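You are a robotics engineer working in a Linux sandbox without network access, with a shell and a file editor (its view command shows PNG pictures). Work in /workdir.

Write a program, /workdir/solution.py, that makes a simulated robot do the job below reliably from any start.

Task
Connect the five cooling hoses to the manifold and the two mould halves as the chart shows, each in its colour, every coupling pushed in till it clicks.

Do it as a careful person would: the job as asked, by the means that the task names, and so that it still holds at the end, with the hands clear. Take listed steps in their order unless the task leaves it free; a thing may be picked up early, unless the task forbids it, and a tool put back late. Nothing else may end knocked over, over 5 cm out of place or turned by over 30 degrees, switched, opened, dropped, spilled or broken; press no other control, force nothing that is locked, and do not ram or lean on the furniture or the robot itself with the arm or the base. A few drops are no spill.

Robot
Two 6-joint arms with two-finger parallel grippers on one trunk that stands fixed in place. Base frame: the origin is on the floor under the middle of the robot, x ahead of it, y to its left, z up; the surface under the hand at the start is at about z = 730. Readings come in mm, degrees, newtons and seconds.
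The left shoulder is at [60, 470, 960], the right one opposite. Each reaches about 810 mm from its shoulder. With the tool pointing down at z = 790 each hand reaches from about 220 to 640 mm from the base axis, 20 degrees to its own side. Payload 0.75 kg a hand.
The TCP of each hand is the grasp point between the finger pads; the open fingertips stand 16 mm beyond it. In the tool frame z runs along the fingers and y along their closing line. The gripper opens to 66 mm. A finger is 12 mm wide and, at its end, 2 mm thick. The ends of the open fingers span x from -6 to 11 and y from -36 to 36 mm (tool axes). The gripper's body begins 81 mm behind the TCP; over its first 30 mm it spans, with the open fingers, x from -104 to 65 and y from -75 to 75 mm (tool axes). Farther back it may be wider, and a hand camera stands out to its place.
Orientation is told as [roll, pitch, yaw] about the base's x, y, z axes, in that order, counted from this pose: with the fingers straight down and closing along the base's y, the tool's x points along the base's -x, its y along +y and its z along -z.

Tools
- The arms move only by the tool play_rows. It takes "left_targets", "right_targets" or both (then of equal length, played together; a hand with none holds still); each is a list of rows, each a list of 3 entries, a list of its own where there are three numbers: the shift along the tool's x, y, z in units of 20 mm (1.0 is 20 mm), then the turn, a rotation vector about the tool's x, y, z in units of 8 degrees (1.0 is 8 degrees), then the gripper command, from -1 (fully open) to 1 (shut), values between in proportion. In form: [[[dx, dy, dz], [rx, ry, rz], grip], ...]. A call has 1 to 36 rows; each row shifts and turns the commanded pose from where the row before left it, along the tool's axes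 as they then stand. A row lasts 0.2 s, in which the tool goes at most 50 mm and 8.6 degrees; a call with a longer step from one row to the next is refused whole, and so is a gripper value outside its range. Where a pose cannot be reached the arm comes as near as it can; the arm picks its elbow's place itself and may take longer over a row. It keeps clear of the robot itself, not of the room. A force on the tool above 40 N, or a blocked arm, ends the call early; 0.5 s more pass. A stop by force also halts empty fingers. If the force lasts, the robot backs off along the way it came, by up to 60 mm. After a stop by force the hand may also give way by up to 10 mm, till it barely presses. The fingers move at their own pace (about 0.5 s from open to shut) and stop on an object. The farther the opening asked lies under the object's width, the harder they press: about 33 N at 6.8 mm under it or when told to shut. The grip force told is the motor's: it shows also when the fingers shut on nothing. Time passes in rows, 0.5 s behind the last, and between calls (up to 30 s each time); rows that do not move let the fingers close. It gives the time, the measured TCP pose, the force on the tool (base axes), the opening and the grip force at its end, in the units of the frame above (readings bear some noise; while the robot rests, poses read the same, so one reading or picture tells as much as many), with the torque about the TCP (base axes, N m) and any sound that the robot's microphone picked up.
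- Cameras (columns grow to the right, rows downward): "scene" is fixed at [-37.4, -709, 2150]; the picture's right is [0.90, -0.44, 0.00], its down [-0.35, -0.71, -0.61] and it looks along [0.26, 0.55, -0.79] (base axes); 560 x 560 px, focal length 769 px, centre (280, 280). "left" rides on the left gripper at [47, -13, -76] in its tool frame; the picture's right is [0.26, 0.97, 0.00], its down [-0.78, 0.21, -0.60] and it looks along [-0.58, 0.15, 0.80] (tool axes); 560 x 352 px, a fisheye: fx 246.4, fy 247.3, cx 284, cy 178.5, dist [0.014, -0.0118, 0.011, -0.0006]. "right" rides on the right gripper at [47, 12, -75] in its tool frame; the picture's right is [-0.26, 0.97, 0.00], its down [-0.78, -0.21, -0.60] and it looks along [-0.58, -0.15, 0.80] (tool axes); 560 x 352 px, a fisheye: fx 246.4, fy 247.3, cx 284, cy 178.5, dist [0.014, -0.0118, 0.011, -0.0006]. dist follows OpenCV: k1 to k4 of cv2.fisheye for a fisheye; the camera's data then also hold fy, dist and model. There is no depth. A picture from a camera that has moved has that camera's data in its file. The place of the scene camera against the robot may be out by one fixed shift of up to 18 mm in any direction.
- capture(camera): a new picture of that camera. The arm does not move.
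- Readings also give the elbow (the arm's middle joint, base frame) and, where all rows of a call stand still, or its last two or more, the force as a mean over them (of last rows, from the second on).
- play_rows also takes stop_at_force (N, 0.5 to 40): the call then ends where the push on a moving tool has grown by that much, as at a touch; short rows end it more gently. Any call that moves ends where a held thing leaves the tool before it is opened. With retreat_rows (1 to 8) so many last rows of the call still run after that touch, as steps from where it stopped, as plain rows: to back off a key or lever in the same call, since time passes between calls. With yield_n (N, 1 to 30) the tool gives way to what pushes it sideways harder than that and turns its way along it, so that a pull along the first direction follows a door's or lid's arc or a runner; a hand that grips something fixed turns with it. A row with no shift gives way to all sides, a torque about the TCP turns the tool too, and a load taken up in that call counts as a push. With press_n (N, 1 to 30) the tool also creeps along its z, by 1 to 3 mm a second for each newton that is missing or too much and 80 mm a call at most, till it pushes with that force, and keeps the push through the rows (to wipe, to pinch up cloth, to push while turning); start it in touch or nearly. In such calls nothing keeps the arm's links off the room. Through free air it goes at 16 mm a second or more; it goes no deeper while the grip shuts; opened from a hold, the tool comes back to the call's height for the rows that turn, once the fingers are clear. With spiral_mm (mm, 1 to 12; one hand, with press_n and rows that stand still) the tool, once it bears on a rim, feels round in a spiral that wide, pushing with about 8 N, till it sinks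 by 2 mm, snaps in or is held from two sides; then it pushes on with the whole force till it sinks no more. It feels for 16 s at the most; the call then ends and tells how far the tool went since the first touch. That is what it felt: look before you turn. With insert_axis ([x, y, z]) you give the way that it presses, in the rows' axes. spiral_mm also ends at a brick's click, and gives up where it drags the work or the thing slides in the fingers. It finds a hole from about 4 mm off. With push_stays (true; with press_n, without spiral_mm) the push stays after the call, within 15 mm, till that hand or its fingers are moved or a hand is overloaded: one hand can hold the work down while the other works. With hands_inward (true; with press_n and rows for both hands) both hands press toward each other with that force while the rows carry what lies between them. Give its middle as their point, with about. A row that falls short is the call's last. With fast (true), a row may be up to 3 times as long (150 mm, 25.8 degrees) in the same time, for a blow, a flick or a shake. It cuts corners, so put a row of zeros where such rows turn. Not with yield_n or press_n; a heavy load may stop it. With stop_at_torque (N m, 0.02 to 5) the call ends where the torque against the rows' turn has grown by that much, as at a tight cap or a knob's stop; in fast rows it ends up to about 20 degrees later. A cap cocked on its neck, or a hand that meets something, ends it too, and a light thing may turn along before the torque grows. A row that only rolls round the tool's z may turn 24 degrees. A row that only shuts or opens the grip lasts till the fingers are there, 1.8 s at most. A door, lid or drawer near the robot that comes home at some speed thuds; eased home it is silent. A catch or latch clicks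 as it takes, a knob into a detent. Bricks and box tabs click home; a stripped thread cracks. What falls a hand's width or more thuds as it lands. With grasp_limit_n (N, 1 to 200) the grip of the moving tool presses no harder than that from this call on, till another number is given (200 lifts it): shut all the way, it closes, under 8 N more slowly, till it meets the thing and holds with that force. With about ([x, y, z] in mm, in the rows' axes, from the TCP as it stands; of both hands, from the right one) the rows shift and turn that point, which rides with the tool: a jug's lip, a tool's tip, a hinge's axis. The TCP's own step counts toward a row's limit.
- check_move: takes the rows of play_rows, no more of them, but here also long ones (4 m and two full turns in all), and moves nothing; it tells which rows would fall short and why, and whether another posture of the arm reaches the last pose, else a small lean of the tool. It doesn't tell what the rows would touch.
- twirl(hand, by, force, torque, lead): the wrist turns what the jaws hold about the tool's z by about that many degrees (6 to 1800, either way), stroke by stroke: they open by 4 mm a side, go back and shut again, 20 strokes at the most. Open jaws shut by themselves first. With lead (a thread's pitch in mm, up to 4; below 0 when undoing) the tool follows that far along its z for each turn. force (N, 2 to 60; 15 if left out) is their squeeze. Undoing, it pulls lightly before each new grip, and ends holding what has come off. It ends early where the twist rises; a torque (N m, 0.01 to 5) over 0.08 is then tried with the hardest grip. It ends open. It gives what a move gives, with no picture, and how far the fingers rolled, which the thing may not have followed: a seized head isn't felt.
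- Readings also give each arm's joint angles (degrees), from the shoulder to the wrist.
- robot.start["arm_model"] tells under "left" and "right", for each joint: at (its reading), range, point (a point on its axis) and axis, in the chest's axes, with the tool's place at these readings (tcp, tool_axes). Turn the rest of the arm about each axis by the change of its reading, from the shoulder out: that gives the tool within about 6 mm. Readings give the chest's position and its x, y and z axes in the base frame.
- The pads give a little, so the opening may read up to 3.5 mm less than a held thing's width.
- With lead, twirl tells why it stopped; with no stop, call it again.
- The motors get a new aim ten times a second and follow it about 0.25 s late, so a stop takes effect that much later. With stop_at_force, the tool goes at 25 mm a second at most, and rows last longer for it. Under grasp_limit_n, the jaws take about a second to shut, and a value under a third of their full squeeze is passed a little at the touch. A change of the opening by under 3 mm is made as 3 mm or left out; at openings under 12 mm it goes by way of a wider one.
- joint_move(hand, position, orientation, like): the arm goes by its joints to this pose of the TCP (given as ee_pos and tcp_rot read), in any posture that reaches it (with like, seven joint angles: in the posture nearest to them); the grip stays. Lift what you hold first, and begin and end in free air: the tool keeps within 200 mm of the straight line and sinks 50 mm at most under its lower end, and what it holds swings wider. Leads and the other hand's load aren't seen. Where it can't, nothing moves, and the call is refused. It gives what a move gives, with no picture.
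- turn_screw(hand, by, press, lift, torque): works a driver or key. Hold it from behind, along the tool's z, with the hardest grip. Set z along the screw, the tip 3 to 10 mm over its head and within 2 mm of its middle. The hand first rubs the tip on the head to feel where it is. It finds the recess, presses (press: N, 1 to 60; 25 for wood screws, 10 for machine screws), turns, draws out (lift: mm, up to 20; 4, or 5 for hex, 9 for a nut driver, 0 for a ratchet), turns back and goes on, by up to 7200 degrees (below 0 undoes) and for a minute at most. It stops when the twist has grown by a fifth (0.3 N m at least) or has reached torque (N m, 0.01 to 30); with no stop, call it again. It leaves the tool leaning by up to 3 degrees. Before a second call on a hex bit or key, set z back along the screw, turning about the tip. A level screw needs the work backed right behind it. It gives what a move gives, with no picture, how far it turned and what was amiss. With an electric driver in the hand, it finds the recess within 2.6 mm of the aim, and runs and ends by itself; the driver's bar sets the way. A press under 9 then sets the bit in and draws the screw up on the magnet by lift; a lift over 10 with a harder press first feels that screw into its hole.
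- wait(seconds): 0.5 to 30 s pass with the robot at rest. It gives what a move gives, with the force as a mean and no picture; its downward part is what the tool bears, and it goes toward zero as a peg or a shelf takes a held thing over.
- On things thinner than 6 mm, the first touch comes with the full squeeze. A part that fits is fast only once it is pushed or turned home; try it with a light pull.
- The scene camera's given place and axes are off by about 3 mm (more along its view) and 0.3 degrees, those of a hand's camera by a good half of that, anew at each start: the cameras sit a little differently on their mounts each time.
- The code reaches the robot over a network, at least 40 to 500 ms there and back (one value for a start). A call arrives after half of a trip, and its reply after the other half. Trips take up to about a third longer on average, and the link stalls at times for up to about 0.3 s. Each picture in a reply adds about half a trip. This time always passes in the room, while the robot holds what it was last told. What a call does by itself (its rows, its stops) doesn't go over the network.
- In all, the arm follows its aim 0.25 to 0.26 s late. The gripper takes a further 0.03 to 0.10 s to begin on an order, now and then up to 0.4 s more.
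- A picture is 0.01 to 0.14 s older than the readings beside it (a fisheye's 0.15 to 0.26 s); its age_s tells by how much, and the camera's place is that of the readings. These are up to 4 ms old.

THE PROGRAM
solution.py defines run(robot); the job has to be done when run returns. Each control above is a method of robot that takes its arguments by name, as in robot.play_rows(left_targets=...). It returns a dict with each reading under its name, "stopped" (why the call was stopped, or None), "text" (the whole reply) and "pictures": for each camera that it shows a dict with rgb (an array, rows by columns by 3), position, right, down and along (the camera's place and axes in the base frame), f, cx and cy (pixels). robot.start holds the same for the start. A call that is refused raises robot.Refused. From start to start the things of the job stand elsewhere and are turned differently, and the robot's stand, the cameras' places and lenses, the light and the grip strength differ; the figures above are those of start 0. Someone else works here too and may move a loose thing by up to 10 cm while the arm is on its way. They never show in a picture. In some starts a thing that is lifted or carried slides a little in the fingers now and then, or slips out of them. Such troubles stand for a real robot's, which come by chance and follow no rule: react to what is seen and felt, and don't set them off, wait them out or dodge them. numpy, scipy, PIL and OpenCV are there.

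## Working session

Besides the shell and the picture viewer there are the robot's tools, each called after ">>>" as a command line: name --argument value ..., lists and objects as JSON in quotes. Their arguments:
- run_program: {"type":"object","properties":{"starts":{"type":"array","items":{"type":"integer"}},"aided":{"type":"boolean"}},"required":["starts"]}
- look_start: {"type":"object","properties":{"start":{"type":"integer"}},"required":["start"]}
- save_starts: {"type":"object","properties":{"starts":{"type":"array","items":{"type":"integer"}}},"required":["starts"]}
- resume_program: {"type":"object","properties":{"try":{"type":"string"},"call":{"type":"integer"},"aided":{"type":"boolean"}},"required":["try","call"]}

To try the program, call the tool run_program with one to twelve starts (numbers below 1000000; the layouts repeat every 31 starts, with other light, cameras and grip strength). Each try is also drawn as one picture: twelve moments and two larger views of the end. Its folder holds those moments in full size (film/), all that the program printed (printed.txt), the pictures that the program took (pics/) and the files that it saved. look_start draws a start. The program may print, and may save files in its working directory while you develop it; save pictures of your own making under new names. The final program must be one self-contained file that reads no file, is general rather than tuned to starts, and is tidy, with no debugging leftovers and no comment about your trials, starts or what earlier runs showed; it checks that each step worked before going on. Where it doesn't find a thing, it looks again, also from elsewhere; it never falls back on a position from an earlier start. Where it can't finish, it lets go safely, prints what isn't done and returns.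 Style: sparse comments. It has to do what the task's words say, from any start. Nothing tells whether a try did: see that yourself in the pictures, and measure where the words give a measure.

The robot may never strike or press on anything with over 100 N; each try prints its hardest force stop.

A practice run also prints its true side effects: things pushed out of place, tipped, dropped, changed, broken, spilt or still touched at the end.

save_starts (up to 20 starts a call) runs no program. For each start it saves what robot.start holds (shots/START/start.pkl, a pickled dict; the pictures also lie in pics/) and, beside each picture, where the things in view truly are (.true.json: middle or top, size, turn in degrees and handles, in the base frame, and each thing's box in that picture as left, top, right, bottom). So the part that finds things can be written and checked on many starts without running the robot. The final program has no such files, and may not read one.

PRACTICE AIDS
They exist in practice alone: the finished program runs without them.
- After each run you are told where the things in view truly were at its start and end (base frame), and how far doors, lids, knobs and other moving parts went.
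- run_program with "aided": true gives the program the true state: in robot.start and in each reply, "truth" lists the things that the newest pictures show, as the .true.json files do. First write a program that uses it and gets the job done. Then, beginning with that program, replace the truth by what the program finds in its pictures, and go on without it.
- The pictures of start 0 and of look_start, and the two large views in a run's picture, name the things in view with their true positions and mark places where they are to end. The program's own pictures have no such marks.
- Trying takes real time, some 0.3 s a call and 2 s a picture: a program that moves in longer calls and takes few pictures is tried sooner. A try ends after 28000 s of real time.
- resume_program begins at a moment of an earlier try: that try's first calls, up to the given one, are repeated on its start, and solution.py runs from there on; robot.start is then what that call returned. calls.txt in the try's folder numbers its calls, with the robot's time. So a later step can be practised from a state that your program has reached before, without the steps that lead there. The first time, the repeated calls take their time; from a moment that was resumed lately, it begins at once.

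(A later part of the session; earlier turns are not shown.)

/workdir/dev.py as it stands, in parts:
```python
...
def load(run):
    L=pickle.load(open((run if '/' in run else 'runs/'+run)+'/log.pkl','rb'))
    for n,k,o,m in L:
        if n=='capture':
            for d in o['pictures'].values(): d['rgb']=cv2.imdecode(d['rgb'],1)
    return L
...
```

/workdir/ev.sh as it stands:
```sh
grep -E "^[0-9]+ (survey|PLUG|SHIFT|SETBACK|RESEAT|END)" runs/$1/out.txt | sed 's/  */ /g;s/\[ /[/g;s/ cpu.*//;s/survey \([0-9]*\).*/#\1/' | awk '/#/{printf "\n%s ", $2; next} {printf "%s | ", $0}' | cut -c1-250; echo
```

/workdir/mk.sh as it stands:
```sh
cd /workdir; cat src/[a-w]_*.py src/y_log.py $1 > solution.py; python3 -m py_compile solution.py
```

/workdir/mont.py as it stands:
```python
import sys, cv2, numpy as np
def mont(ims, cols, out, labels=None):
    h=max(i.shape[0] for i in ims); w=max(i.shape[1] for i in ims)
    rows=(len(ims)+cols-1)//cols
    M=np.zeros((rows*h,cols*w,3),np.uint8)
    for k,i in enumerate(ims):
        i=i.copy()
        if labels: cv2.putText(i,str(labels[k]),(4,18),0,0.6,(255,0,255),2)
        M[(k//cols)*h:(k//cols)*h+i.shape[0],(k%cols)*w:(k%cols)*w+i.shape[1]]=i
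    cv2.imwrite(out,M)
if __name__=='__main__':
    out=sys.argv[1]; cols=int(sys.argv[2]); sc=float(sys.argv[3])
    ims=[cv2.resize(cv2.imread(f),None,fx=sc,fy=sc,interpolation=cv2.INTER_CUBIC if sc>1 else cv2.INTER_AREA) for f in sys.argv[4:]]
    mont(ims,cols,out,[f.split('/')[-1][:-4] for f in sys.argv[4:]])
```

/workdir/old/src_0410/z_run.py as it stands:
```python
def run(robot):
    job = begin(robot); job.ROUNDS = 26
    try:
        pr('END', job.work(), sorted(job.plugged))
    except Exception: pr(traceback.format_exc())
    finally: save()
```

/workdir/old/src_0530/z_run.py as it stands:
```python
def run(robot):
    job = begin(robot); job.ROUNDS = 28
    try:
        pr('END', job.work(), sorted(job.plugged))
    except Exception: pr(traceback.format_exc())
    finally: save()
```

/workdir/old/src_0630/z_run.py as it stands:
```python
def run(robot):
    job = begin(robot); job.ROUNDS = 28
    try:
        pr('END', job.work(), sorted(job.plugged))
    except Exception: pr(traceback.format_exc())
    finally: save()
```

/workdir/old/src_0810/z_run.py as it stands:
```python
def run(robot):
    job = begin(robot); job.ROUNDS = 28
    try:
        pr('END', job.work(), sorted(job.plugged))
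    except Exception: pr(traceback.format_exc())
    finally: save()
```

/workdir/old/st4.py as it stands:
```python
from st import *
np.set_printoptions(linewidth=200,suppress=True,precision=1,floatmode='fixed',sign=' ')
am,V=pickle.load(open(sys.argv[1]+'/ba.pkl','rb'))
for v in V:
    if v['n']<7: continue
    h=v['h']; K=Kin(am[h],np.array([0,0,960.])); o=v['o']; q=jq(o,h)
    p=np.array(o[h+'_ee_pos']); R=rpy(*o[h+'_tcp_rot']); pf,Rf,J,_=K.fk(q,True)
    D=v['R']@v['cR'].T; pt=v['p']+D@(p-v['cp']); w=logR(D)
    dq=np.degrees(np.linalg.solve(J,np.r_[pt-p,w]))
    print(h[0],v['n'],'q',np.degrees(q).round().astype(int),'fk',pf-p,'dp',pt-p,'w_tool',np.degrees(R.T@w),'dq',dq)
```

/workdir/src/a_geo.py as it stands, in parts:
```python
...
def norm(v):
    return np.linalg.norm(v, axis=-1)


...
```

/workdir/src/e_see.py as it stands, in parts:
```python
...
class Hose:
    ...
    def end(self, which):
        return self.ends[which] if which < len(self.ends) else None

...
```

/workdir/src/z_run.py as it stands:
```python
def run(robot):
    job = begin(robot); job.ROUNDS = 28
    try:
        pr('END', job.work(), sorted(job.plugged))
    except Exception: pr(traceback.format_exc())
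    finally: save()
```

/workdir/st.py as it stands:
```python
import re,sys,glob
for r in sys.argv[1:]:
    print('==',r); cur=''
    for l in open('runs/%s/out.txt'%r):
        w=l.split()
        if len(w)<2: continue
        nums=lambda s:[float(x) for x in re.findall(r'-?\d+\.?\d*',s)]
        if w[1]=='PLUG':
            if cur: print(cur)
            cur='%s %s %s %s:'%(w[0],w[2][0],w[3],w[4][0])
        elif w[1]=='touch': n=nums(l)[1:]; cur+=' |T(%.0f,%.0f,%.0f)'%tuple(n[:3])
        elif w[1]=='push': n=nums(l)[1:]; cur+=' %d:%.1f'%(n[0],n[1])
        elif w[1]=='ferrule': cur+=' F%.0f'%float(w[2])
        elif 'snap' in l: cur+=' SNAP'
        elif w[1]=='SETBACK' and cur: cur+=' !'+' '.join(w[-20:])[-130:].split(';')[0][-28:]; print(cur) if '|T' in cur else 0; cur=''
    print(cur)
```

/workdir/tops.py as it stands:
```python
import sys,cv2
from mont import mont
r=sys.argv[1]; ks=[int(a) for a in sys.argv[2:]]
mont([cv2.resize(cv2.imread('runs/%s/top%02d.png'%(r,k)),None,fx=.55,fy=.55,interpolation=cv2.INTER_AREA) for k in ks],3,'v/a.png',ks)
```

```bash
cd /workdir; sh ev.sh 034_start48 | cut -c1-230; grep -n "carry" runs/034_start48/out.txt | head -8; python3 tops.py 034_start48 1 2 3 4
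```

```text
#1 572 SHIFT red 3 left False [-233.6 -54.2 22.2 -176.8 4. 0. ] 22.0 by [-154.9 -49.7 195. -176.8] 192 to [-105. -145. 30. -116.8] | 
#2 606 PLUG red 3 left [-223.3 -390.3 9.1 -98. 20.1 0. ] 30.0 | 
#3 
#4 664 END False ['2', '3', '4', 'B', 'C', 'D', 'E', 'F'] | 

12:585 carry 0 [ 1.2 -0.6  2.3] [ 1.2 -0.9 -4.5] 6.1
13:586 carry 1 [-0.9 -0.8 -3. ] [-7.   0.3  0.1] 6.1
14:587 carry 2 [-1.2  3.4 -2.7] [ 6.6  0.6 -5.2] 6.1
15:588 carry 3 [ 0.1 -6.4  3.3] [ 0.6 -0.4  3.3] 6.1
28:622 carry 0 [-2.3 -2.  -2.7] [ 3.6 -6.4 -4.1] 14.8
29:623 carry 1 [-0.9 -0.5  1.6] [ 1.7 -4.1 -4.5] 14.8
30:624 carry 2 [1.6 2.6 1.4] [-1.7  3.7  1. ] 14.8
31:625 carry 3 [-1.5 -0.9  0.4] [-3.6  3.3  0.9] 14.8
```

View /workdir/v/a.png

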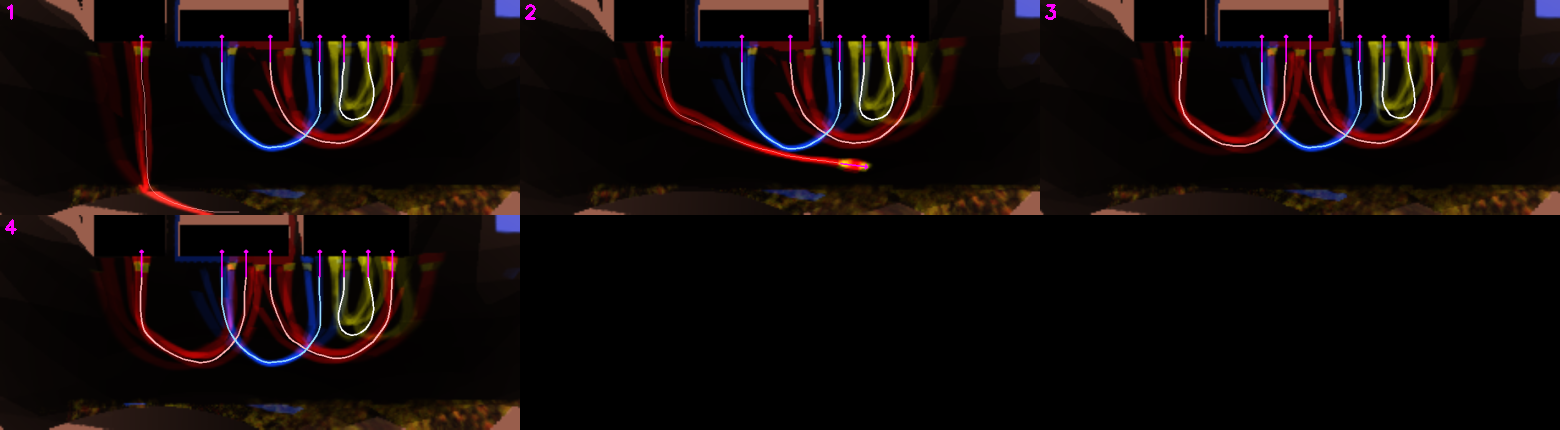

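```bash
cd /workdir && sh mk.sh src/z_run.py
```

```text
(no output)
```

>>> run_program --starts '[51,56,57,58,61,79]' --aided true

```text
start 51: the program ran to its end; ended at 1020 s after 573 calls; force stops 0; side effects: none; picture: runs/035_start51/film.png
truly, at the start (base frame, mm): blue hose middle [302.0, 161.0, 734.0]; blue hose coupling middle [300.0, 395.0, 738.0], turned -179.0 degrees; blue hose coupling middle [306.0, -73.0, 738.0], turned 1.0 degrees; blue hose middle [338.0, 21.0, 734.0]; blue hose coupling middle [318.0, 254.0, 738.0], turned -175.0 degrees; blue hose coupling middle [361.0, -212.0, 738.0], turned 6.0 degrees; red hose middle [400.0, 159.0, 738.0]; red hose coupling middle [466.0, 384.0, 738.0], turned 162.0 degrees; red hose coupling middle [353.0, -70.0, 738.0], turned -10.0 degrees; red hose middle [410.0, 97.0, 735.0]; red hose coupling middle [379.0, 329.0, 738.0], turned -172.0 degrees; red hose coupling middle [424.0, -136.0, 738.0], turned -1.0 degrees; yellow hose middle [448.0, 81.0, 735.0]; yellow hose coupling middle [445.0, 230.0, 738.0], turned 0.0 degrees; yellow hose coupling middle [450.0, -68.0, 738.0], turned -177.0 degrees; green riser block middle [320.0, -345.0, 755.0], turned -90.0 degrees
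truly, at the end (base frame, mm): blue hose middle [376.0, 296.0, 760.0]; blue hose coupling middle [497.0, 372.0, 775.0], turned 87.0 degrees; blue hose coupling middle [497.0, 226.0, 775.0], turned 87.0 degrees; blue hose middle [379.0, 93.0, 765.0]; blue hose coupling middle [497.0, 182.0, 775.0], turned 90.0 degrees; blue hose coupling middle [497.0, 5.0, 775.0], turned 90.0 degrees; red hose middle [394.0, 196.0, 761.0]; red hose coupling middle [497.0, 327.0, 775.0], turned -86.0 degrees; red hose coupling middle [497.0, 137.0, 774.0], turned -93.0 degrees; red hose middle [388.0, -4.0, 753.0]; red hose coupling middle [497.0, 95.0, 775.0], turned -90.0 degrees; red hose coupling middle [497.0, -127.0, 775.0], turned 94.0 degrees; yellow hose middle [414.0, -60.0, 771.0]; yellow hose coupling middle [497.0, -38.0, 775.0], turned 90.0 degrees; yellow hose coupling middle [496.0, -84.0, 775.0], turned 91.0 degrees; green riser block middle [320.0, -345.0, 755.0], turned -90.0 degrees
Setback: the fingers did not shut on it

start 56: the program ran to its end; ended at 1032 s after 634 calls; force stops 0; side effects: none; picture: runs/035_start56/film.png
truly, at the start (base frame, mm): blue hose middle [276.0, 198.0, 734.0]; blue hose coupling middle [274.0, 432.0, 738.0], turned -179.0 degrees; blue hose coupling middle [281.0, -36.0, 738.0], turned 1.0 degrees; blue hose middle [322.0, 47.0, 734.0]; blue hose coupling middle [316.0, 281.0, 738.0], turned -178.0 degrees; blue hose coupling middle [330.0, -186.0, 738.0], turned 2.0 degrees; red hose middle [372.0, 189.0, 735.0]; red hose coupling middle [389.0, 423.0, 738.0], turned 176.0 degrees; red hose coupling middle [357.0, -44.0, 738.0], turned -4.0 degrees; red hose middle [423.0, 144.0, 738.0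]; red hose coupling middle [479.0, 370.0, 738.0], turned 173.0 degrees; red hose coupling middle [409.0, -88.0, 738.0], turned 3.0 degrees; yellow hose middle [447.0, 139.0, 737.0]; yellow hose coupling middle [421.0, 286.0, 738.0], turned -166.0 degrees; yellow hose coupling middle [473.0, -8.0, 738.0], turned 7.0 degrees; green riser block middle [320.0, -345.0, 755.0], turned -90.0 degrees
truly, at the end (base frame, mm): blue hose middle [377.0, 296.0, 755.0]; blue hose coupling middle [497.0, 372.0, 775.0], turned 89.0 degrees; blue hose coupling middle [497.0, 226.0, 775.0], turned 93.0 degrees; blue hose middle [378.0, 90.0, 764.0]; blue hose coupling middle [497.0, 182.0, 775.0], turned 88.0 degrees; blue hose coupling middle [497.0, 5.0, 774.0], turned -94.0 degrees; red hose middle [387.0, 209.0, 754.0]; red hose coupling middle [497.0, 328.0, 775.0], turned -78.0 degrees; red hose coupling middle [496.0, 137.0, 775.0], turned -89.0 degrees; red hose middle [393.0, 9.0, 761.0]; red hose coupling middle [497.0, 95.0, 774.0], turned -78.0 degrees; red hose coupling middle [497.0, -126.0, 775.0], turned 91.0 degrees; yellow hose middle [414.0, -63.0, 770.0]; yellow hose coupling middle [497.0, -39.0, 775.0], turned -89.0 degrees; yellow hose coupling middle [497.0, -84.0, 775.0], turned 97.0 degrees; green riser block middle [320.0, -345.0, 755.0], turned -90.0 degrees

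start 57: the program ran to its end; ended at 1369 s after 768 calls; force stops 0; side effects: none; picture: runs/035_start57/film.png
truly, at the start (base frame, mm): blue hose middle [304.0, 166.0, 734.0]; blue hose coupling middle [310.0, 400.0, 738.0], turned 178.0 degrees; blue hose coupling middle [301.0, -68.0, 738.0], turned -1.0 degrees; blue hose middle [363.0, 8.0, 734.0]; blue hose coupling middle [321.0, 239.0, 738.0], turned -170.0 degrees; blue hose coupling middle [398.0, -223.0, 738.0], turned 6.0 degrees; red hose middle [365.0, 237.0, 737.0]; red hose coupling middle [391.0, 469.0, 738.0], turned 174.0 degrees; red hose coupling middle [318.0, 8.0, 738.0], turned -29.0 degrees; red hose middle [429.0, 126.0, 735.0]; red hose coupling middle [468.0, 357.0, 738.0], turned 171.0 degrees; red hose coupling middle [394.0, -105.0, 738.0], turned -8.0 degrees; yellow hose middle [456.0, 107.0, 735.0]; yellow hose coupling middle [470.0, 256.0, 738.0], turned -9.0 degrees; yellow hose coupling middle [442.0, -41.0, 738.0], turned -12.0 degrees; green riser block middle [320.0, -345.0, 755.0], turned -90.0 degrees
truly, at the end (base frame, mm): blue hose middle [377.0, 296.0, 757.0]; blue hose coupling middle [497.0, 372.0, 775.0], turned -81.0 degrees; blue hose coupling middle [497.0, 226.0, 775.0], turned -90.0 degrees; blue hose middle [400.0, 73.0, 765.0]; blue hose coupling middle [496.0, 182.0, 774.0], turned -83.0 degrees; blue hose coupling middle [496.0, 5.0, 774.0], turned -91.0 degrees; red hose middle [385.0, -25.0, 766.0]; red hose coupling middle [497.0, 94.0, 775.0], turned -92.0 degrees; red hose coupling middle [497.0, -127.0, 775.0], turned -92.0 degrees; red hose middle [381.0, 230.0, 752.0]; red hose coupling middle [497.0,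 328.0, 775.0], turned 86.0 degrees; red hose coupling middle [497.0, 138.0, 774.0], turned 96.0 degrees; yellow hose middle [413.0, -64.0, 771.0]; yellow hose coupling middle [497.0, -39.0, 775.0], turned 88.0 degrees; yellow hose coupling middle [495.0, -84.0, 775.0], turned 93.0 degrees; green riser block middle [320.0, -345.0, 755.0], turned -90.0 degrees
Setback: the hose is caught
Setback: the fingers did not shut on it
Setback: the hose is caught
Setback: the hose is caught

start 58: the program ran to its end; ended at 1114 s after 663 calls; force stops 0; side effects: none; picture: runs/035_start58/film.png
truly, at the start (base frame, mm): blue hose middle [236.0, 141.0, 734.0]; blue hose coupling middle [233.0, 375.0, 738.0], turned -179.0 degrees; blue hose coupling middle [242.0, -93.0, 738.0], turned 1.0 degrees; blue hose middle [280.0, 60.0, 734.0]; blue hose coupling middle [275.0, 294.0, 738.0], turned -178.0 degrees; blue hose coupling middle [288.0, -174.0, 738.0], turned 2.0 degrees; red hose middle [331.0, 239.0, 735.0]; red hose coupling middle [343.0, 473.0, 738.0], turned 177.0 degrees; red hose coupling middle [322.0, 5.0, 738.0], turned -3.0 degrees; red hose middle [443.0, 5.0, 735.0]; red hose coupling middle [430.0, 238.0, 738.0], turned -177.0 degrees; red hose coupling middle [459.0, -229.0, 738.0], turned 4.0 degrees; yellow hose middle [364.0, 193.0, 735.0]; yellow hose coupling middle [363.0, 342.0, 738.0], turned 0.0 degrees; yellow hose coupling middle [365.0, 44.0, 738.0], turned -179.0 degrees; green riser block middle [360.0, -345.0, 755.0], turned -90.0 degrees
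truly, at the end (base frame, mm): blue hose middle [328.0, 91.0, 759.0]; blue hose coupling middle [447.0, 182.0, 774.0], turned -77.0 degrees; blue hose coupling middle [447.0, 5.0, 775.0], turned 164.0 degrees; blue hose middle [326.0, 302.0, 760.0]; blue hose coupling middle [446.0, 372.0, 774.0], turned -93.0 degrees; blue hose coupling middle [447.0, 226.0, 775.0], turned -89.0 degrees; red hose middle [334.0, -19.0, 758.0]; red hose coupling middle [447.0, 94.0, 775.0], turned 89.0 degrees; red hose coupling middle [447.0, -127.0, 775.0], turned 90.0 degrees; red hose middle [331.0, 230.0, 753.0]; red hose coupling middle [445.0, 328.0, 775.0], turned 90.0 degrees; red hose coupling middle [447.0, 138.0, 775.0], turned 91.0 degrees; yellow hose middle [364.0, -60.0, 769.0]; yellow hose coupling middle [447.0, -38.0, 775.0], turned -89.0 degrees; yellow hose coupling middle [447.0, -83.0, 775.0], turned 92.0 degrees; green riser block middle [270.0, -345.0, 755.0], turned -90.0 degrees

start 61: the program ran to its end; ended at 1545 s after 785 calls; force stops 0; side effects: none; picture: runs/035_start61/film.png
truly, at the start (base frame, mm): blue hose middle [307.0, 222.0, 734.0]; blue hose coupling middle [329.0, 455.0, 738.0], turned 175.0 degrees; blue hose coupling middle [287.0, -11.0, 738.0], turned -5.0 degrees; blue hose middle [325.0, 81.0, 734.0]; blue hose coupling middle [333.0, 315.0, 738.0], turned 178.0 degrees; blue hose coupling middle [319.0, -153.0, 738.0], turned -2.0 degrees; red hose middle [393.0, 217.0, 735.0]; red hose coupling middle [417.0, 450.0, 738.0], turned 174.0 degrees; red hose coupling middle [372.0, -16.0, 738.0], turned -5.0 degrees; red hose middle [430.0, 144.0, 735.0]; red hose coupling middle [485.0, 371.0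, 738.0], turned 164.0 degrees; red hose coupling middle [406.0, -87.0, 738.0], turned 0.0 degrees; yellow hose middle [438.0, 137.0, 738.0]; yellow hose coupling middle [376.0, 272.0, 739.0], turned 11.0 degrees; yellow hose coupling middle [481.0, -5.0, 738.0], turned -166.0 degrees; green riser block middle [320.0, -345.0, 755.0], turned -90.0 degrees
truly, at the end (base frame, mm): blue hose middle [377.0, 296.0, 757.0]; blue hose coupling middle [497.0, 372.0, 775.0], turned 89.0 degrees; blue hose coupling middle [497.0, 226.0, 775.0], turned -91.0 degrees; blue hose middle [378.0, 90.0, 761.0]; blue hose coupling middle [497.0, 182.0, 775.0], turned -91.0 degrees; blue hose coupling middle [497.0, 5.0, 775.0], turned -91.0 degrees; red hose middle [381.0, 230.0, 753.0]; red hose coupling middle [497.0, 328.0, 774.0], turned 77.0 degrees; red hose coupling middle [497.0, 138.0, 774.0], turned -109.0 degrees; red hose middle [384.0, -13.0, 762.0]; red hose coupling middle [497.0, 94.0, 775.0], turned 91.0 degrees; yellow hose middle [414.0, -62.0, 769.0]; yellow hose coupling middle [497.0, -38.0, 775.0], turned -74.0 degrees; yellow hose coupling middle [496.0, -84.0, 775.0], turned 93.0 degrees; green riser block middle [320.0, -345.0, 755.0], turned -90.0 degrees; black ejector plate middle [320.0, -468.0, 737.0], turned -90.0 degrees
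Setback: the fingers came down on something
Setback: the fingers did not shut on it
Setback: the fingers did not shut on it

start 79: the program ran to its end; ended at 1228 s after 731 calls; force stops 0; side effects: none; picture: runs/035_start79/film.png
truly, at the start (base frame, mm): blue hose middle [306.0, 308.0, 734.0]; blue hose coupling middle [328.0, 540.0, 738.0], turned 176.0 degrees; blue hose coupling middle [275.0, 76.0, 738.0], turned -10.0 degrees; blue hose middle [315.0, 75.0, 740.0]; blue hose coupling middle [318.0, 309.0, 738.0], turned -9.0 degrees; blue hose coupling middle [315.0, -159.0, 738.0], turned -180.0 degrees; red hose middle [335.0, 236.0, 734.0]; red hose coupling middle [373.0, 464.0, 738.0], turned 161.0 degrees; red hose coupling middle [355.0, 6.0, 738.0], turned 17.0 degrees; red hose middle [354.0, 152.0, 737.0]; red hose coupling middle [419.0, 375.0, 738.0], turned 171.0 degrees; red hose coupling middle [263.0, -63.0, 738.0], turned -25.0 degrees; yellow hose middle [463.0, 116.0, 735.0]; yellow hose coupling middle [467.0, 265.0, 738.0], turned -2.0 degrees; yellow hose coupling middle [458.0, -33.0, 738.0], turned 179.0 degrees; green riser block middle [320.0, -295.0, 755.0], turned -90.0 degrees
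truly, at the end (base frame, mm): blue hose middle [380.0, 140.0, 753.0]; blue hose coupling middle [497.0, 232.0, 775.0], turned 85.0 degrees; blue hose coupling middle [497.0, 55.0, 774.0], turned 94.0 degrees; blue hose middle [381.0, 337.0, 763.0]; blue hose coupling middle [497.0, 422.0, 775.0], turned 90.0 degrees; blue hose coupling middle [497.0, 275.0, 775.0], turned 92.0 degrees; red hose middle [383.0, 31.0, 759.0]; red hose coupling middle [497.0, 144.0, 774.0], turned 81.0 degrees; red hose coupling middle [497.0, -77.0, 774.0], turned 94.0 degrees; red hose middle [383.0, 299.0, 758.0]; red hose coupling middle [497.0, 378.0, 774.0], turned 91.0 degrees; red hose coupling middle [497.0, 188.0, 775.0], turned 89.0 degrees; yellow hose middle [415.0, -11.0, 769.0]; yellow hose coupling middle [497.0, 12.0, 775.0], turned -82.0 degrees; yellow hose coupling middle [497.0, -34.0, 775.0], turned 92.0 degrees; black ejector plate middle [320.0, -418.0, 737.0], turned -90.0 degrees
Setback: the coupling slipped out
Setback: the fingers came down on something
```

```bash
cd /workdir; for s in 51 56 57 58 61 79; do echo "== $s"; sh ev.sh 035_start$s | cut -c1-200; done; python3 st4.py 035 | tail -15
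```

```text
== 51

#1 26 PLUG yellow E left [-59.6 -437.4 11.3 -89. 25.9 14. ] 30.0 | 
#2 74 PLUG yellow D right [-122.5 -257.1 15. 66.9 35.9 14. ] 30.0 | 
#3 123 PLUG red B left [-61.4 0.4 12.7 70.7 18.2 -7. ] 30.0 | 
#4 168 PLUG red 3 left [-157.1 -410.4 11.5 -83.7 20. 14. ] 21.0 | 
#5 212 PLUG red F right [-85.3 -507.2 10.9 -91.7 20.8 7. ] 30.0 | 
#6 260 PLUG red 4 left [-166.4 -144.7 11.1 79. 21.4 7. ] 30.0 | 
#7 305 PLUG blue 2 left [-191.5 -124.7 13.5 93. 22.3 20. ] 30.0 | 317 SETBACK the fingers did not shut on it | 
#8 340 SHIFT blue 2 left False [-188.7 -201.3 7.9 97.4 24. 0. ] 17.0 by [-176.2 -297.9 108. 97.4] 108 to [-105. -235. 30. 82.4] | 
#9 375 PLUG blue 2 left [-93. -153.8 12.1 79.7 7.7 0. ] 30.0 | 
#10 424 PLUG blue C right [-171.2 -535.8 8.8 -80.8 20.9 0. ] 30.0 | 
#11 482 PLUG blue A left [-210.4 17.1 10.6 89.6 19.6 0. ] 30.0 | 
#12 528 PLUG blue 1 left [-206.6 -345.7 9.6 -87.2 20. 7. ] 30.0 | 573 END True ['1', '2', '3', '4', 'A', 'B', 'C', 'D', 'E', 'F'] | 

== 56

#1 26 PLUG red F right [-97.1 -453. 8.2 -87.4 21.2 7. ] 30.0 | 
#2 72 PLUG red 4 left [-101.7 -139.1 12. 70.2 21.5 20. ] 30.0 | 
#3 142 PLUG red B left [-120.6 45.8 8.7 85.1 21. 0. ] 30.0 | 
#4 189 PLUG red 3 left [-157.1 -407.5 7.8 -81.9 21.3 0. ] 30.0 | 
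#5 236 PLUG blue 2 left [-190.2 -95.5 6.7 90.6 19.9 0. ] 30.0 | 
#6 295 PLUG blue C right [-191.9 -532.7 9.2 -85.9 20.7 0. ] 30.0 | 
#7 343 SHIFT yellow E left False [-52.9 -349.6 9.1 -71.2 25.2 13. ] 22.0 by [-102.4 -279.9 85. -71.2] 85 to [-105. -385. 30. -71.2] | 
#8 377 PLUG yellow E right [-100.3 -418.6 18.2 -80.9 -5.3 7. ] 30.0 | 
#9 425 SHIFT yellow D left False [-134. -302.7 19.4 98.7 -8. 13. ] 17.0 by [-111.8 -366.5 153. 98.7] 93 to [-120. -370. 30. 83.7] | 
#10 460 SHIFT yellow D right False [-141. -388. 26.6 109. 24. 0. ] 22.0 by [-109.3 -480.1 138. 109. ] 85 to [-90. -340. 30. 109.] | 
#11 493 PLUG yellow D left [-114.7 -239.5 33.2 86.1 7.1 -7. ] 30.0 | 
#12 540 PLUG blue A left [-232.8 55.7 5.5 89.8 20.4 0. ] 30.0 | 
#13 588 PLUG blue 1 left [-219.5 -342.5 6.7 -90.4 20.7 0. ] 30.0 | 634 END True ['1', '2', '3', '4', 'A', 'B', 'C', 'D', 'E', 'F'] | 

== 57

#1 26 PLUG red B left [-41.9 -22.3 11.2 79.3 20.6 -7. ] 30.0 | 
#2 79 SHIFT red 3 left False [-151. -328.9 16.3 -65.7 14. 0. ] 22.0 by [-187.3 -248.4 108. -65.7] 108 to [-120. -280. 30. -80.7] | 
#3 114 PLUG red 3 left [-122.9 -367.1 11.7 -63.4 14.5 0. ] 25.0 | 
#4 160 PLUG yellow E left [-67.5 -405.9 13. -96.4 27.7 14. ] 30.0 | 
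#5 207 SHIFT yellow D right False [-136. -392.8 21.3 113.2 9.2 0. ] 22.0 by [-103. -469.8 147.4 113.2] 135 to [-120. -445. 30. 83.2] | 227 SETBACK the hose is caught | 
#6 250 PLUG yellow D right [-173.5 -307.4 14.8 92.6 19.4 -7. ] 21.0 | 264 SETBACK the fingers did not shut on it | 
#7 287 PLUG yellow D right [-168. -287.8 14.2 95.3 15.1 -20. ] 21.0 | 
#8 331 SHIFT blue 2 left False [-159.8 -255.8 6. -77.7 0. 0. ] 22.0 by [-143.9 -329.1 138. -77.7] 138 to [-120. -280. 30. -92.7] | 
#9 368 PLUG blue 2 left [-113.4 -169.5 13.9 82.7 0.8 0. ] 30.0 | 
#10 413 PLUG blue C right [-188.7 -552.5 10.9 -90.2 19.5 0. ] 30.0 | 
#11 458 PLUG blue A left [-199.6 22.7 10.2 87.6 20.9 0. ] 30.0 | 
#12 505 PLUG blue 1 left [-206.2 -347.2 10.3 -86.4 19.8 0. ] 25.0 | 
#13 549 SHIFT red F left False [-179.3 -274.3 6.1 -88.2 0.9 0. ] 22.0 by [-181.6 -199.6 93. -88.2] 93 to [-180. -400. 30. -88.2] | 573 SETBACK the hose is caught | 
#14 596 SHIFT red F right False [-179.4 -278.6 16.4 91.4 19.6 0. ] 17.0 by [-180.3 -243.1 85. 91.4] 85 to [-165. -445. 30. 91.4] | 
#15 632 PLUG red F right [-166.3 -488.2 12.6 -89.4 12.3 0. ] 30.0 | 
#16 681 SHIFT red 4 left False [-200.7 -199.7 7.8 98.5 22. 0. ] 22.0 by [-186.8 -293.2 93. 98.5] 93 to [-105. -160. 30. 83.5] | 702 SETBACK the hose is caught | 
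#17 725 PLUG red 4 left [-212.6 -149.8 10.5 101.4 20.7 0. ] 25.0 | 768 END True ['1', '2', '3', '4', 'A', 'B', 'C', 'D', 'E', 'F'] | 

== 58

#1 28 PLUG yellow E left [-92.8 -322.7 8.8 -87.9 19.7 0. ] 30.0 | 
#2 98 PLUG yellow D left [-130.1 -250.3 12.8 81.5 16.3 20. ] 30.0 | 
#3 154 PLUG red B left [-29.4 -141.2 12.4 91.9 19. -20. ] 30.0 | 
#4 199 SHIFT red 3 right False [-113.5 -365.6 8. 113. 26. 0. ] 17.0 by [-125.2 -338.1 85. 113. ] 85 to [-105. -325. 30. 128.] | 
#5 234 PLUG red 3 left [-89. -366.8 9. -57.6 19.9 0. ] 30.0 | 
#6 280 SHIFT blue A left False [-177. -233. 6. 91.4 0. 0. ] 22.0 by [-175.2 -308. 153. 91.4] 153 to [-120. -265. 30. 76.4] | 
#7 315 PLUG blue A left [-91.8 -124.5 11.4 80.6 9.9 0. ] 30.0 | 
#8 364 PLUG blue 1 left [-171.8 -349.7 8. -75.8 20.3 0. ] 30.0 | 
#9 410 PLUG red F left [-137.7 -362.1 8.2 -89.8 27.1 0. ] 30.0 | 
#10 457 PLUG red 4 left [-207.4 -151.1 11.6 86.8 22.2 14. ] 21.0 | 
#11 525 PLUG blue C left [-215.7 -460.2 9.7 -87.8 20.2 -14. ] 30.0 | 
#12 572 SHIFT blue 2 left True [-232.8 -39.8 9.9 86.6 1. 13. ] 30.0 by [-220.5 -41.5 85. 86.6] 85 to [-135. 35. 30. 71.6] | 
#13 608 PLUG blue 2 left [-149.4 9. 19.9 83.8 10.2 -7. ] 30.0 | 663 END True ['1', '2', '3', '4', 'A', 'B', 'C', 'D', 'E', 'F'] | 

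== 61

#1 26 PLUG yellow E left [-34.6 -375.5 14.8 -66.4 18.5 14. ] 30.0 | 
#2 83 PLUG yellow D right [-174.4 -282.6 9.7 93.2 36.6 20. ] 30.0 | 96 SETBACK the fingers came down on something | 
#3 113 SHIFT yellow D right False [-168.8 -338.8 7.7 102.8 20. 0. ] 22.0 by [-148.3 -429.3 93. 102.8] 85 to [-150. -310. 30. 87.8] | 
#4 150 PLUG yellow D left [-174.2 -273. 10.6 95.8 22.8 14. ] 30.0 | 
#5 211 SHIFT red F left False [-101.8 -393.4 7.9 -90.1 22.9 0. ] 22.0 by [-101.6 -298. 93. -90.1] 93 to [-150. -475. 30. -90.1] | 
#6 248 PLUG red B left [-93.9 71.6 10.2 83.5 19.7 0. ] 30.0 | 
#7 294 SHIFT red 3 left False [-134.8 -357.5 6.6 -63.3 6. 0. ] 17.0 by [-161.7 -304.1 85. -63.3] 85 to [-120. -310. 30. -63.3] | 
#8 331 PLUG red 3 left [-106.9 -346.2 8.2 -60. 20.5 0. ] 30.0 | 
#9 394 PLUG red F right [-169.5 -452.7 6.8 -104.5 20.4 0. ] 25.0 | 
#10 442 PLUG red 4 left [-153.5 -136.3 10.6 79.7 13.4 0. ] 30.0 | 
#11 487 PLUG blue 2 left [-178. -63.4 13.1 84.2 21.7 14. ] 25.0 | 501 SETBACK the fingers did not shut on it | 
#12 524 PLUG blue C right [-191.3 -515.3 7.3 -90.5 20.9 0. ] 30.0 | 
#13 579 PLUG blue 2 left [-190.4 -41.3 13.1 74.8 23.7 20. ] 30.0 | 591 SETBACK the fingers did not shut on it | 
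#14 614 SHIFT blue 2 left False [-198.2 -207.1 6.4 94. -4. 0. ] 22.0 by [-193.3 -278. 175. 94. ] 139 to [-135. -175. 30. 94.] | 
#15 651 PLUG blue 2 left [-169.6 -7.2 10.1 82.2 18.5 0. ] 30.0 | 
#16 697 PLUG blue A left [-183.6 77.7 9.3 75.4 19.8 0. ] 30.0 | 
#17 742 PLUG blue 1 left [-223.9 -332. 7.4 -86.6 20.7 0. ] 30.0 | 785 END True ['1', '2', '3', '4', 'A', 'B', 'C', 'D', 'E', 'F'] | 

== 79

#1 26 PLUG yellow E left [-50.3 -449.1 10.8 -91.8 20.6 14. ] 30.0 | 
#2 73 SHIFT yellow D left False [-151. -318. 6.2 91. -2. 0. ] 22.0 by [-149.8 -390.1 93. 91. ] 93 to [-105. -325. 30. 91.] | 
#3 109 PLUG yellow D left [-146.2 -268.4 12.4 83.4 21.6 20. ] 21.0 | 131 SETBACK the coupling slipped out | 
#4 148 PLUG yellow D left [-144.5 -267.5 12.9 85.1 23.6 20. ] 30.0 | 
#5 193 PLUG blue C left [-231.9 -338. 8.4 -99.8 20.1 0. ] 30.0 | 
#6 240 PLUG blue 2 left [-175.9 -13.7 9.7 81.3 20. 0. ] 25.0 | 
#7 285 PLUG red F left [-158.4 -410.1 9. -79. 20.2 7. ] 30.0 | 
#8 333 SHIFT red 4 left False [-177.9 -293.5 15.1 94.1 -5.6 13. ] 22.0 by [-160.6 -362.1 175. 94.1] 165 to [-135. -295. 30. 79.1] | 
#9 366 PLUG red 4 left [-111.6 -144.9 12.2 69. 6.2 0. ] 30.0 | 
#10 414 SHIFT red 3 left True [-257.6 -472.4 12.5 -108.9 21.7 -13. ] 30.0 by [-240. -456.8 85. -108.9] 85 to [-165. -505. 30. -93.9] | 
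#11 450 PLUG blue A left [-184.1 -111.7 10.3 93.6 16.9 0. ] 21.0 | 461 SETBACK the fingers came down on something | 
#12 481 PLUG red B left [-162.4 -51. 9.1 81.4 18. 0. ] 30.0 | 
#13 526 SHIFT red 3 left False [-199.3 -320.2 14.3 -82.6 14.3 13. ] 22.0 by [-222.6 -233.9 108. -82.6] 108 to [-120. -325. 30. -112.6] | 
#14 561 SHIFT red 3 left False [-123.2 -359.8 27.8 -73.9 12.5 13. ] 22.0 by [-153.1 -299.8 85. -73.9] 85 to [-210. -340. 30. -88.9] | 
#15 597 PLUG red 3 left [-209.7 -380.9 8.9 -91.3 23.9 0. ] 30.0 | 
#16 642 PLUG blue A left [-184.3 -11.6 9.1 98.4 17.8 0. ] 30.0 | 
#17 688 PLUG blue 1 left [-204.4 -347.9 9.5 -91.3 24.2 0. ] 30.0 | 731 END True ['1', '2', '3', '4', 'A', 'B', 'C', 'D', 'E', 'F'] | 

4 left multi  2 miss 10 | held y -1.1 m 0.92 first touch [ 0.8 -0.3 -0.7] true [-0.6 -0.7 -0.2] [1.6 2.8 1.1]
4 left single 4 miss 0020 | held y 0.9 m 1.01 first touch [ 1.1 -0.4  0. ] true [-2.5 -3.1  2.4] [0.8 3.8 1.6]
C left multi  1 miss 0 | held y -0.9 m 1.05 first touch [-0.1 -0.9  0.7] true [ 0.9 -0.9 -0.1] [0. 0. 0.]
C left single 1 miss 0 | held y 0.9 m 1.06 first touch [-0.7 -0.8  0. ] true [-0.4 -1.8  1.7] [0. 0. 0.]
C right single 4 miss 0000 | held y 0.0 m 1.06 first touch [0.4 0.9 0.3] true [-2.5 -1.5 -1. ] [1.5 4.7 2.6]
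D left multi  2 miss 00 | held y -0.9 m 0.99 first touch [ 0.6 -0.8  0.5] true [-2.6 -5.5 -0.6] [1.2 3.5 0.7]
D left single 2 miss 00 | held y -0.7 m 1.01 first touch [ 0.  -0.5  0.2] true [ 0.3  0.4 -4. ] [0.6 0.9 2.1]
D right multi  2 miss 00 | held y -0.2 m 0.98 first touch [ 0.6  0.4 -0.3] true [-0.8 -0.2  1. ] [1.  3.5 2.3]
E left single 5 miss 00000 | held y -0.4 m 1.02 first touch [ 0.7 -0.9  0. ] true [-2.1 -2.2 -0.3] [2.3 4.  0.7]
E right single 1 miss 0 | held y -1.0 m 1.00 first touch [-0.6  0.  -0.5] true [-2.2  3.7 -6.1] [0. 0. 0.]
F left single 2 miss 00 | held y 0.2 m 1.05 first touch [ 1.  -0.4 -0.9] true [-2.4 -0.8  1.5] [0.5 0.5 0.8]
F right multi  3 miss 000 | held y 0.2 m 1.05 first touch [0.3 0.8 0.2] true [-1.8 -2.9 -0.7] [1.4 4.  0.7]
F right single 1 miss 0 | held y -0.1 m 1.06 first touch [-0.3  0.8  0. ] true [-0.3  4.   2.2] [0. 0. 0.]

035_start58 457 4 left 1 2 True  last [ 0.4  0.6 -3.1] first [-0.   0.2  0.9] held [-3.6  1.2 19.2  1.1] true [-2.2 -3.5  3.8]
```

```bash
cd /workdir && cat > st12.py <<'EOF'
import sys,pickle,numpy as np
SY=dict(zip('AB1234CDEF',(0,44,146,190,234,278,368,412,456,500)))
for a in sys.argv[1:]:
    run,s=a.split(':'); L=pickle.load(open('runs/'+run+'/log.pkl','rb')); x=L[-1][3]['cal']['x']
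    org=np.array([min((461,511,561),key=lambda a:abs(a-x[0])),min((372,422),key=lambda a:abs(a-x[1])),775.])-[0,SY[s],0]
    last=None; print(a)
    for i,e in enumerate(L):
        for t in e[2].get('truth') or []:
            if t['name'].endswith('coupling') and np.linalg.norm(np.array(t['centre'])-org+[14,0,0])<9:
                c=(tuple(np.array(t['centre'])-org),t['tilt'])
                if c!=last: print('  ',i,e[3].get('tag'),[float(v) for v in c[0]],c[1]); last=c; keep=t
    print(keep)
EOF
python3 st12.py 035_start57:E 035_start58:B; grep -n "seats" runs/035_start57/out.txt runs/035_start58/out.txt | cut -c1-220; grep -n -B22 "^131 SETBACK" runs/035_start79/out.txt | cut -c1-200
```

```text
035_start57:E
   187 plugE_4 [-22.0, 1.0, -1.0] 92
   188 plugE_4 [-19.0, 1.0, -1.0] 92
   189 plugE_4 [-19.0, 0.0, -1.0] 93
   192 plugE_4 [-18.0, 1.0, -1.0] 92
   193 plugE_4 [-14.0, 1.0, 0.0] 90
   195 plugE_4 [-14.0, 2.0, 0.0] 90
   221 shift_5 [-14.0, 1.0, 0.0] 89
   222 shift_5 [-15.0, 0.0, 2.0] 84
   223 shift_5 [-15.0, 0.0, 2.0] 83
   224 shift_5 [-15.0, 1.0, 1.0] 88
   225 shift_5 [-16.0, 2.0, 1.0] 87
   226 shift_5 [-16.0, 2.0, 0.0] 89
   227 shift_5 [-16.0, 1.0, 0.0] 91
   304 plugD_7 [-16.0, 0.0, 0.0] 91
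{'name': 'yellow hose coupling', 'centre': [495.0, -84.0, 775.0], 'size': [16.0, 16.0, 48.0], 'yaw': 92.0, 'tilt': 91, 'foot_top_z': [763.0, 786.0]}
035_start58:B
   181 plugB_3 [-21.0, 0.0, 2.0] 85
   182 plugB_3 [-19.0, 0.0, 1.0] 87
   183 plugB_3 [-18.0, 0.0, 1.0] 87
   184 plugB_3 [-16.0, 0.0, 1.0] 87
   185 plugB_3 [-16.0, 0.0, 1.0] 88
   186 plugB_3 [-16.0, 0.0, 0.0] 90
   216 shift_4 [-16.0, -1.0, 0.0] 91
   296 shift_6 [-16.0, 0.0, 0.0] 91
{'name': 'red hose coupling', 'centre': [445.0, 328.0, 775.0], 'size': [16.0, 16.0, 48.0], 'yaw': 90.0, 'tilt': 91, 'foot_top_z': [763.0, 786.0]}
runs/035_start57/out.txt:143:232 seats B [-13.1  -0.2  -0. ] 1.05
runs/035_start57/out.txt:144:235 seats 3 [-13.4  -0.3   0. ] 1.06
runs/035_start57/out.txt:145:238 seats E [-14.8  -0.7   0. ] 1.05
runs/035_start57/out.txt:160:269 seats B [-14.2  -0.6  -0. ] 1.05
runs/035_start57/out.txt:161:272 seats 3 [-13.6  -0.2   0. ] 1.06
runs/035_start57/out.txt:162:275 seats E [-14.5  -0.2   0. ] 1.05
runs/035_start57/out.txt:347:578 seats 1 [-12.8  -0.8   0. ] 1.05 A [-12.5   0.2  -0.1] 1.05 B [-12.8  -0.5  -0. ] 1.05
runs/035_start57/out.txt:348:581 seats 1 [-12.9  -0.5  -0.1] 1.05 2 [-13.6  -1.   -0.1] 1.05 3 [-13.2  -0.4  -0. ] 1.06
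runs/035_start57/out.txt:349:584 seats C [-15.6  -0.6  -0.1] 1.05 D [-12.8  -1.2  -0. ] 1.05 E [-14.8  -2.2   0.1] 1.05
runs/035_start57/out.txt:410:707 seats 1 [-12.7  -0.7   0. ] 1.05 A [-12.3   0.3  -0.1] 1.05 B [-12.7  -0.4  -0. ] 1.05
runs/035_start57/out.txt:411:710 seats 1 [-12.8  -0.5  -0.1] 1.05 2 [-13.8  -0.3  -0.1] 1.05 3 [-13.1  -0.4   0. ] 1.06
runs/035_start57/out.txt:412:713 seats C [-15.6   0.1  -0.1] 1.05 D [-12.8  -0.1  -0. ] 1.05 E [-15.   -1.7   0.1] 1.05 F [-14.   -1.5   0.1] 1.05
runs/035_start57/out.txt:437:761 seats 1 [-12.8  -0.8   0. ] 1.05 A [-12.5   0.3  -0.1] 1.05 B [-12.8  -0.5  -0. ] 1.05
runs/035_start57/out.txt:438:764 seats 1 [-13.   -0.5  -0.1] 1.05 2 [-14.   -0.7  -0.1] 1.05 3 [-13.4  -0.6  -0. ] 1.06 4 [-13.   -0.7   0. ] 1.06
runs/035_start57/out.txt:439:767 seats C [-15.4  -0.1  -0.1] 1.05 D [-12.3   0.4  -0.1] 1.05 E [-15.3  -1.2   0.1] 1.05 F [-13.8  -1.    0. ] 1.05
runs/035_start58/out.txt:399:656 seats 1 [-12.8  -0.5  -0. ] 1.06 A [-13.4  -0.2  -0.1] 1.05 B [-14.3  -0.9  -0. ] 1.06
runs/035_start58/out.txt:400:659 seats 1 [-12.7  -0.6  -0.1] 1.05 2 [-13.   -0.8  -0.1] 1.05 3 [-12.8  -0.6   0. ] 1.06 4 [-12.9  -0.9   0. ] 1.06
runs/035_start58/out.txt:401:662 seats C [-12.   -3.9  -0.1] 1.05 D [-10.8  -3.7   0. ] 1.05 E [-11.3  -4.2   0. ] 1.05 F [-11.8  -3.    0. ] 1.05
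58-109 survey 3 {'red': [15, 156, 199], 'blue': [0, 33, 99], 'yellow': [9, 193, 518]} cpu 46
59-109    red True [-239.7 -484.9   11.2] -114 m1.06 [-85.9 -47.   10.3] 70 m1.06 
60-109    red True [-156.6 -414.4    8.4] -80 m1.06 [-140.7   42.3   10.4] 72 m1.06 
61-109    blue True [-193.2 -579.2   10.7] -90 m1.06 [-191.7 -114.1   11.2] 87 m0.54 
62-109    blue True [-232.9 -341.9    9.5] -100 m1.05 [-181.4  116.    10.4] 86 m0.97 
63-109    yellow True E 0 m1.00 [-146.2 -259.2    9.9] 83 m1.06 
64-109    seated E [-9.1  2.8 -2.5] 1.06
65-109   option yellow 1 D -119 snags 0.0 cover 0.0 sequel 14.1 left 16.0
66-109 PLUG yellow D left [-146.2 -268.4   12.4   83.4   21.6   20. ] 21.0 cpu 46
67-112 hover [-144.6 -263.1    9.1] [ 1.5 -3.9 -0.8] 83 -0 m 0.98 TRUE [-0.2  3.1 -1. ] tilt 90
68-114 hover [-145.2 -262.7    8.2] [-0.6  0.4 -0.9] 83 0 m 1.02 TRUE [ 0.5  2.6 -0.1] tilt 90
69-119 down 5.0 [ 2.6 -2.3  5.3  0.1 -0.1  0.1] [ 6.5 -8.5 -3.6]
70-120 down 2.0 [ 2.6 -2.3  5.5  0.1 -0.1  0.1] [ 2.7 -4.  -2.9]
71-121 down -1.0 [ 1.9 -2.2  3.8  0.1 -0.2  0.1] [ 3.8 -5.2 -1.4]
72-122 down -4.0 [ 0.2  0.   0.1  0.  -0.1  0.2] [ 6.6 -6.7 -2.9]
73-123 down -7.0 [ 0.2  0.1 -0.2 -0.2 -0.6 -0.4] [ 6.3 -7.1  6.8]
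74-125 shut 14.4 [ 0.7 -0.5  1.9 -0.1 -0.5 -0.3] [-4.5  5.   1.6]
75-126    ** stopped in row 6 (left hand): the held thing left the tool; the commanded pose is now the measured one None
76-126 carry 0 [2.5 0.1 4.1] [ 0.7 -0.7 -0.7] 0.0
77-127 carry 1 [-1.2  2.  -0.2] [ 5.7 -7.9 -2.4] 0.0
78-128 carry 2 [1.  0.6 1.2] [ 4.1 -7.2 -3.4] 0.0
79-129 carry 3 [0.8 1.9 2. ] [-5.5  5.2  2.2] 0.0
80:131 SETBACK the coupling slipped out
```

```bash
cd /workdir && awk '$1>=176 && $1<=190' runs/035_start58/out.txt | cut -c1-150; cat > st13.py <<'EOF'
import sys,pickle,glob,numpy as np
from collections import Counter
SY=dict(zip('AB1234CDEF',(0,44,146,190,234,278,368,412,456,500)))
before=Counter(); after=Counter(); rel=Counter(); end=Counter(); odd=[]
for pat in sys.argv[1:]:
  for run in sorted(glob.glob('runs/'+pat+'*')):
    L=pickle.load(open(run+'/log.pkl','rb')); x=L[-1][3]['cal']['x']
    org=np.array([min((461,511,561),key=lambda a:abs(a-x[0])),min((372,422),key=lambda a:abs(a-x[1])),775.])
    def depth(e,s):
        for t in e[2].get('truth') or []:
            d=np.array(t.get('centre',[0,0,0]))-org+[0,SY[s],0]
            if t['name'].endswith('coupling') and np.linalg.norm(d+[16,0,0])<9: return int(d[0])
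    clicked={}; cur=None; hist={s:[] for s in SY}
    for i,e in enumerate(L):
        tg=e[3].get('tag') or ''
        if tg.startswith('plug'):
            s=tg[4]; h=str(e[2].get('heard'))
            if 'snap' in h or 'click' in h: clicked[tg]=i; after[depth(e,s)]+=1
            elif tg not in clicked: before[depth(e,s)]+=1
        for s in SY:
            d=depth(e,s)
            if d is not None and (not hist[s] or hist[s][-1][2]!=d): hist[s].append((i,tg,d))
    for s in SY:
        if hist[s]:
            end[hist[s][-1][2]]+=1
            if hist[s][-1][2]<=-16: odd.append((run,s,[c for t,c in clicked.items() if t[4]==s],hist[s][-4:]))
print('before',before,'\nat click',after,'\nend',end)
for o in odd: print(o)
EOF
python3 st13.py 030 031 033 035
```

```text
178 near [-3.6 -0.9 -0.6]
179 touch [0.4 0.  0.2] [-5.2  2.3  1.2]
180 push 6 [ 5.4 -0.4  1.3] [-7.6 -0.3  2. ]
181 push 10 [8.8 0.  1.1] [-17.1   3.7   4.2]
182 push 14 [11.3  0.1 -1.1] [-18.1   2.4   3.6]
183 push 17 [13.3 -0.2 -0.6] [-18.2  -0.1   1.4]
184 push 20 [16.1 -0.2 -0.9] [-21.1   0.4   1.3]
185    ** None snap
before Counter({None: 8115, -19: 321, -18: 286, -20: 238, -21: 187, -24: 113, -23: 61, -16: 32, -22: 14, -17: 1}) 
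at click Counter({-14: 229, -15: 5, -16: 1}) 
end Counter({-14: 204, -15: 26, -16: 5, -24: 1})
('runs/031_start52', '3', [], [(429, 'plug3_9', -22), (430, 'plug3_9', -21), (434, 'plug3_9', -23), (435, 'plug3_9', -24)])
('runs/031_start52', 'E', [79], [(77, 'plugE_1', -19), (79, 'plugE_1', -14), (110, 'shift_2', -15), (112, 'shift_2', -16)])
('runs/031_start59', 'E', [58], [(57, 'plugE_1', -18), (58, 'plugE_1', -14), (151, 'shift_4', -15), (345, 'shift_9', -16)])
('runs/033_start48', 'B', [557], [(655, 'shift_12', -15), (756, 'shift_15', -16), (757, 'shift_15', -15), (758, 'shift_15', -16)])
('runs/035_start57', 'E', [193], [(192, 'plugE_4', -18), (193, 'plugE_4', -14), (222, 'shift_5', -15), (225, 'shift_5', -16)])
('runs/035_start58', 'B', [185], [(181, 'plugB_3', -21), (182, 'plugB_3', -19), (183, 'plugB_3', -18), (184, 'plugB_3', -16)])
```

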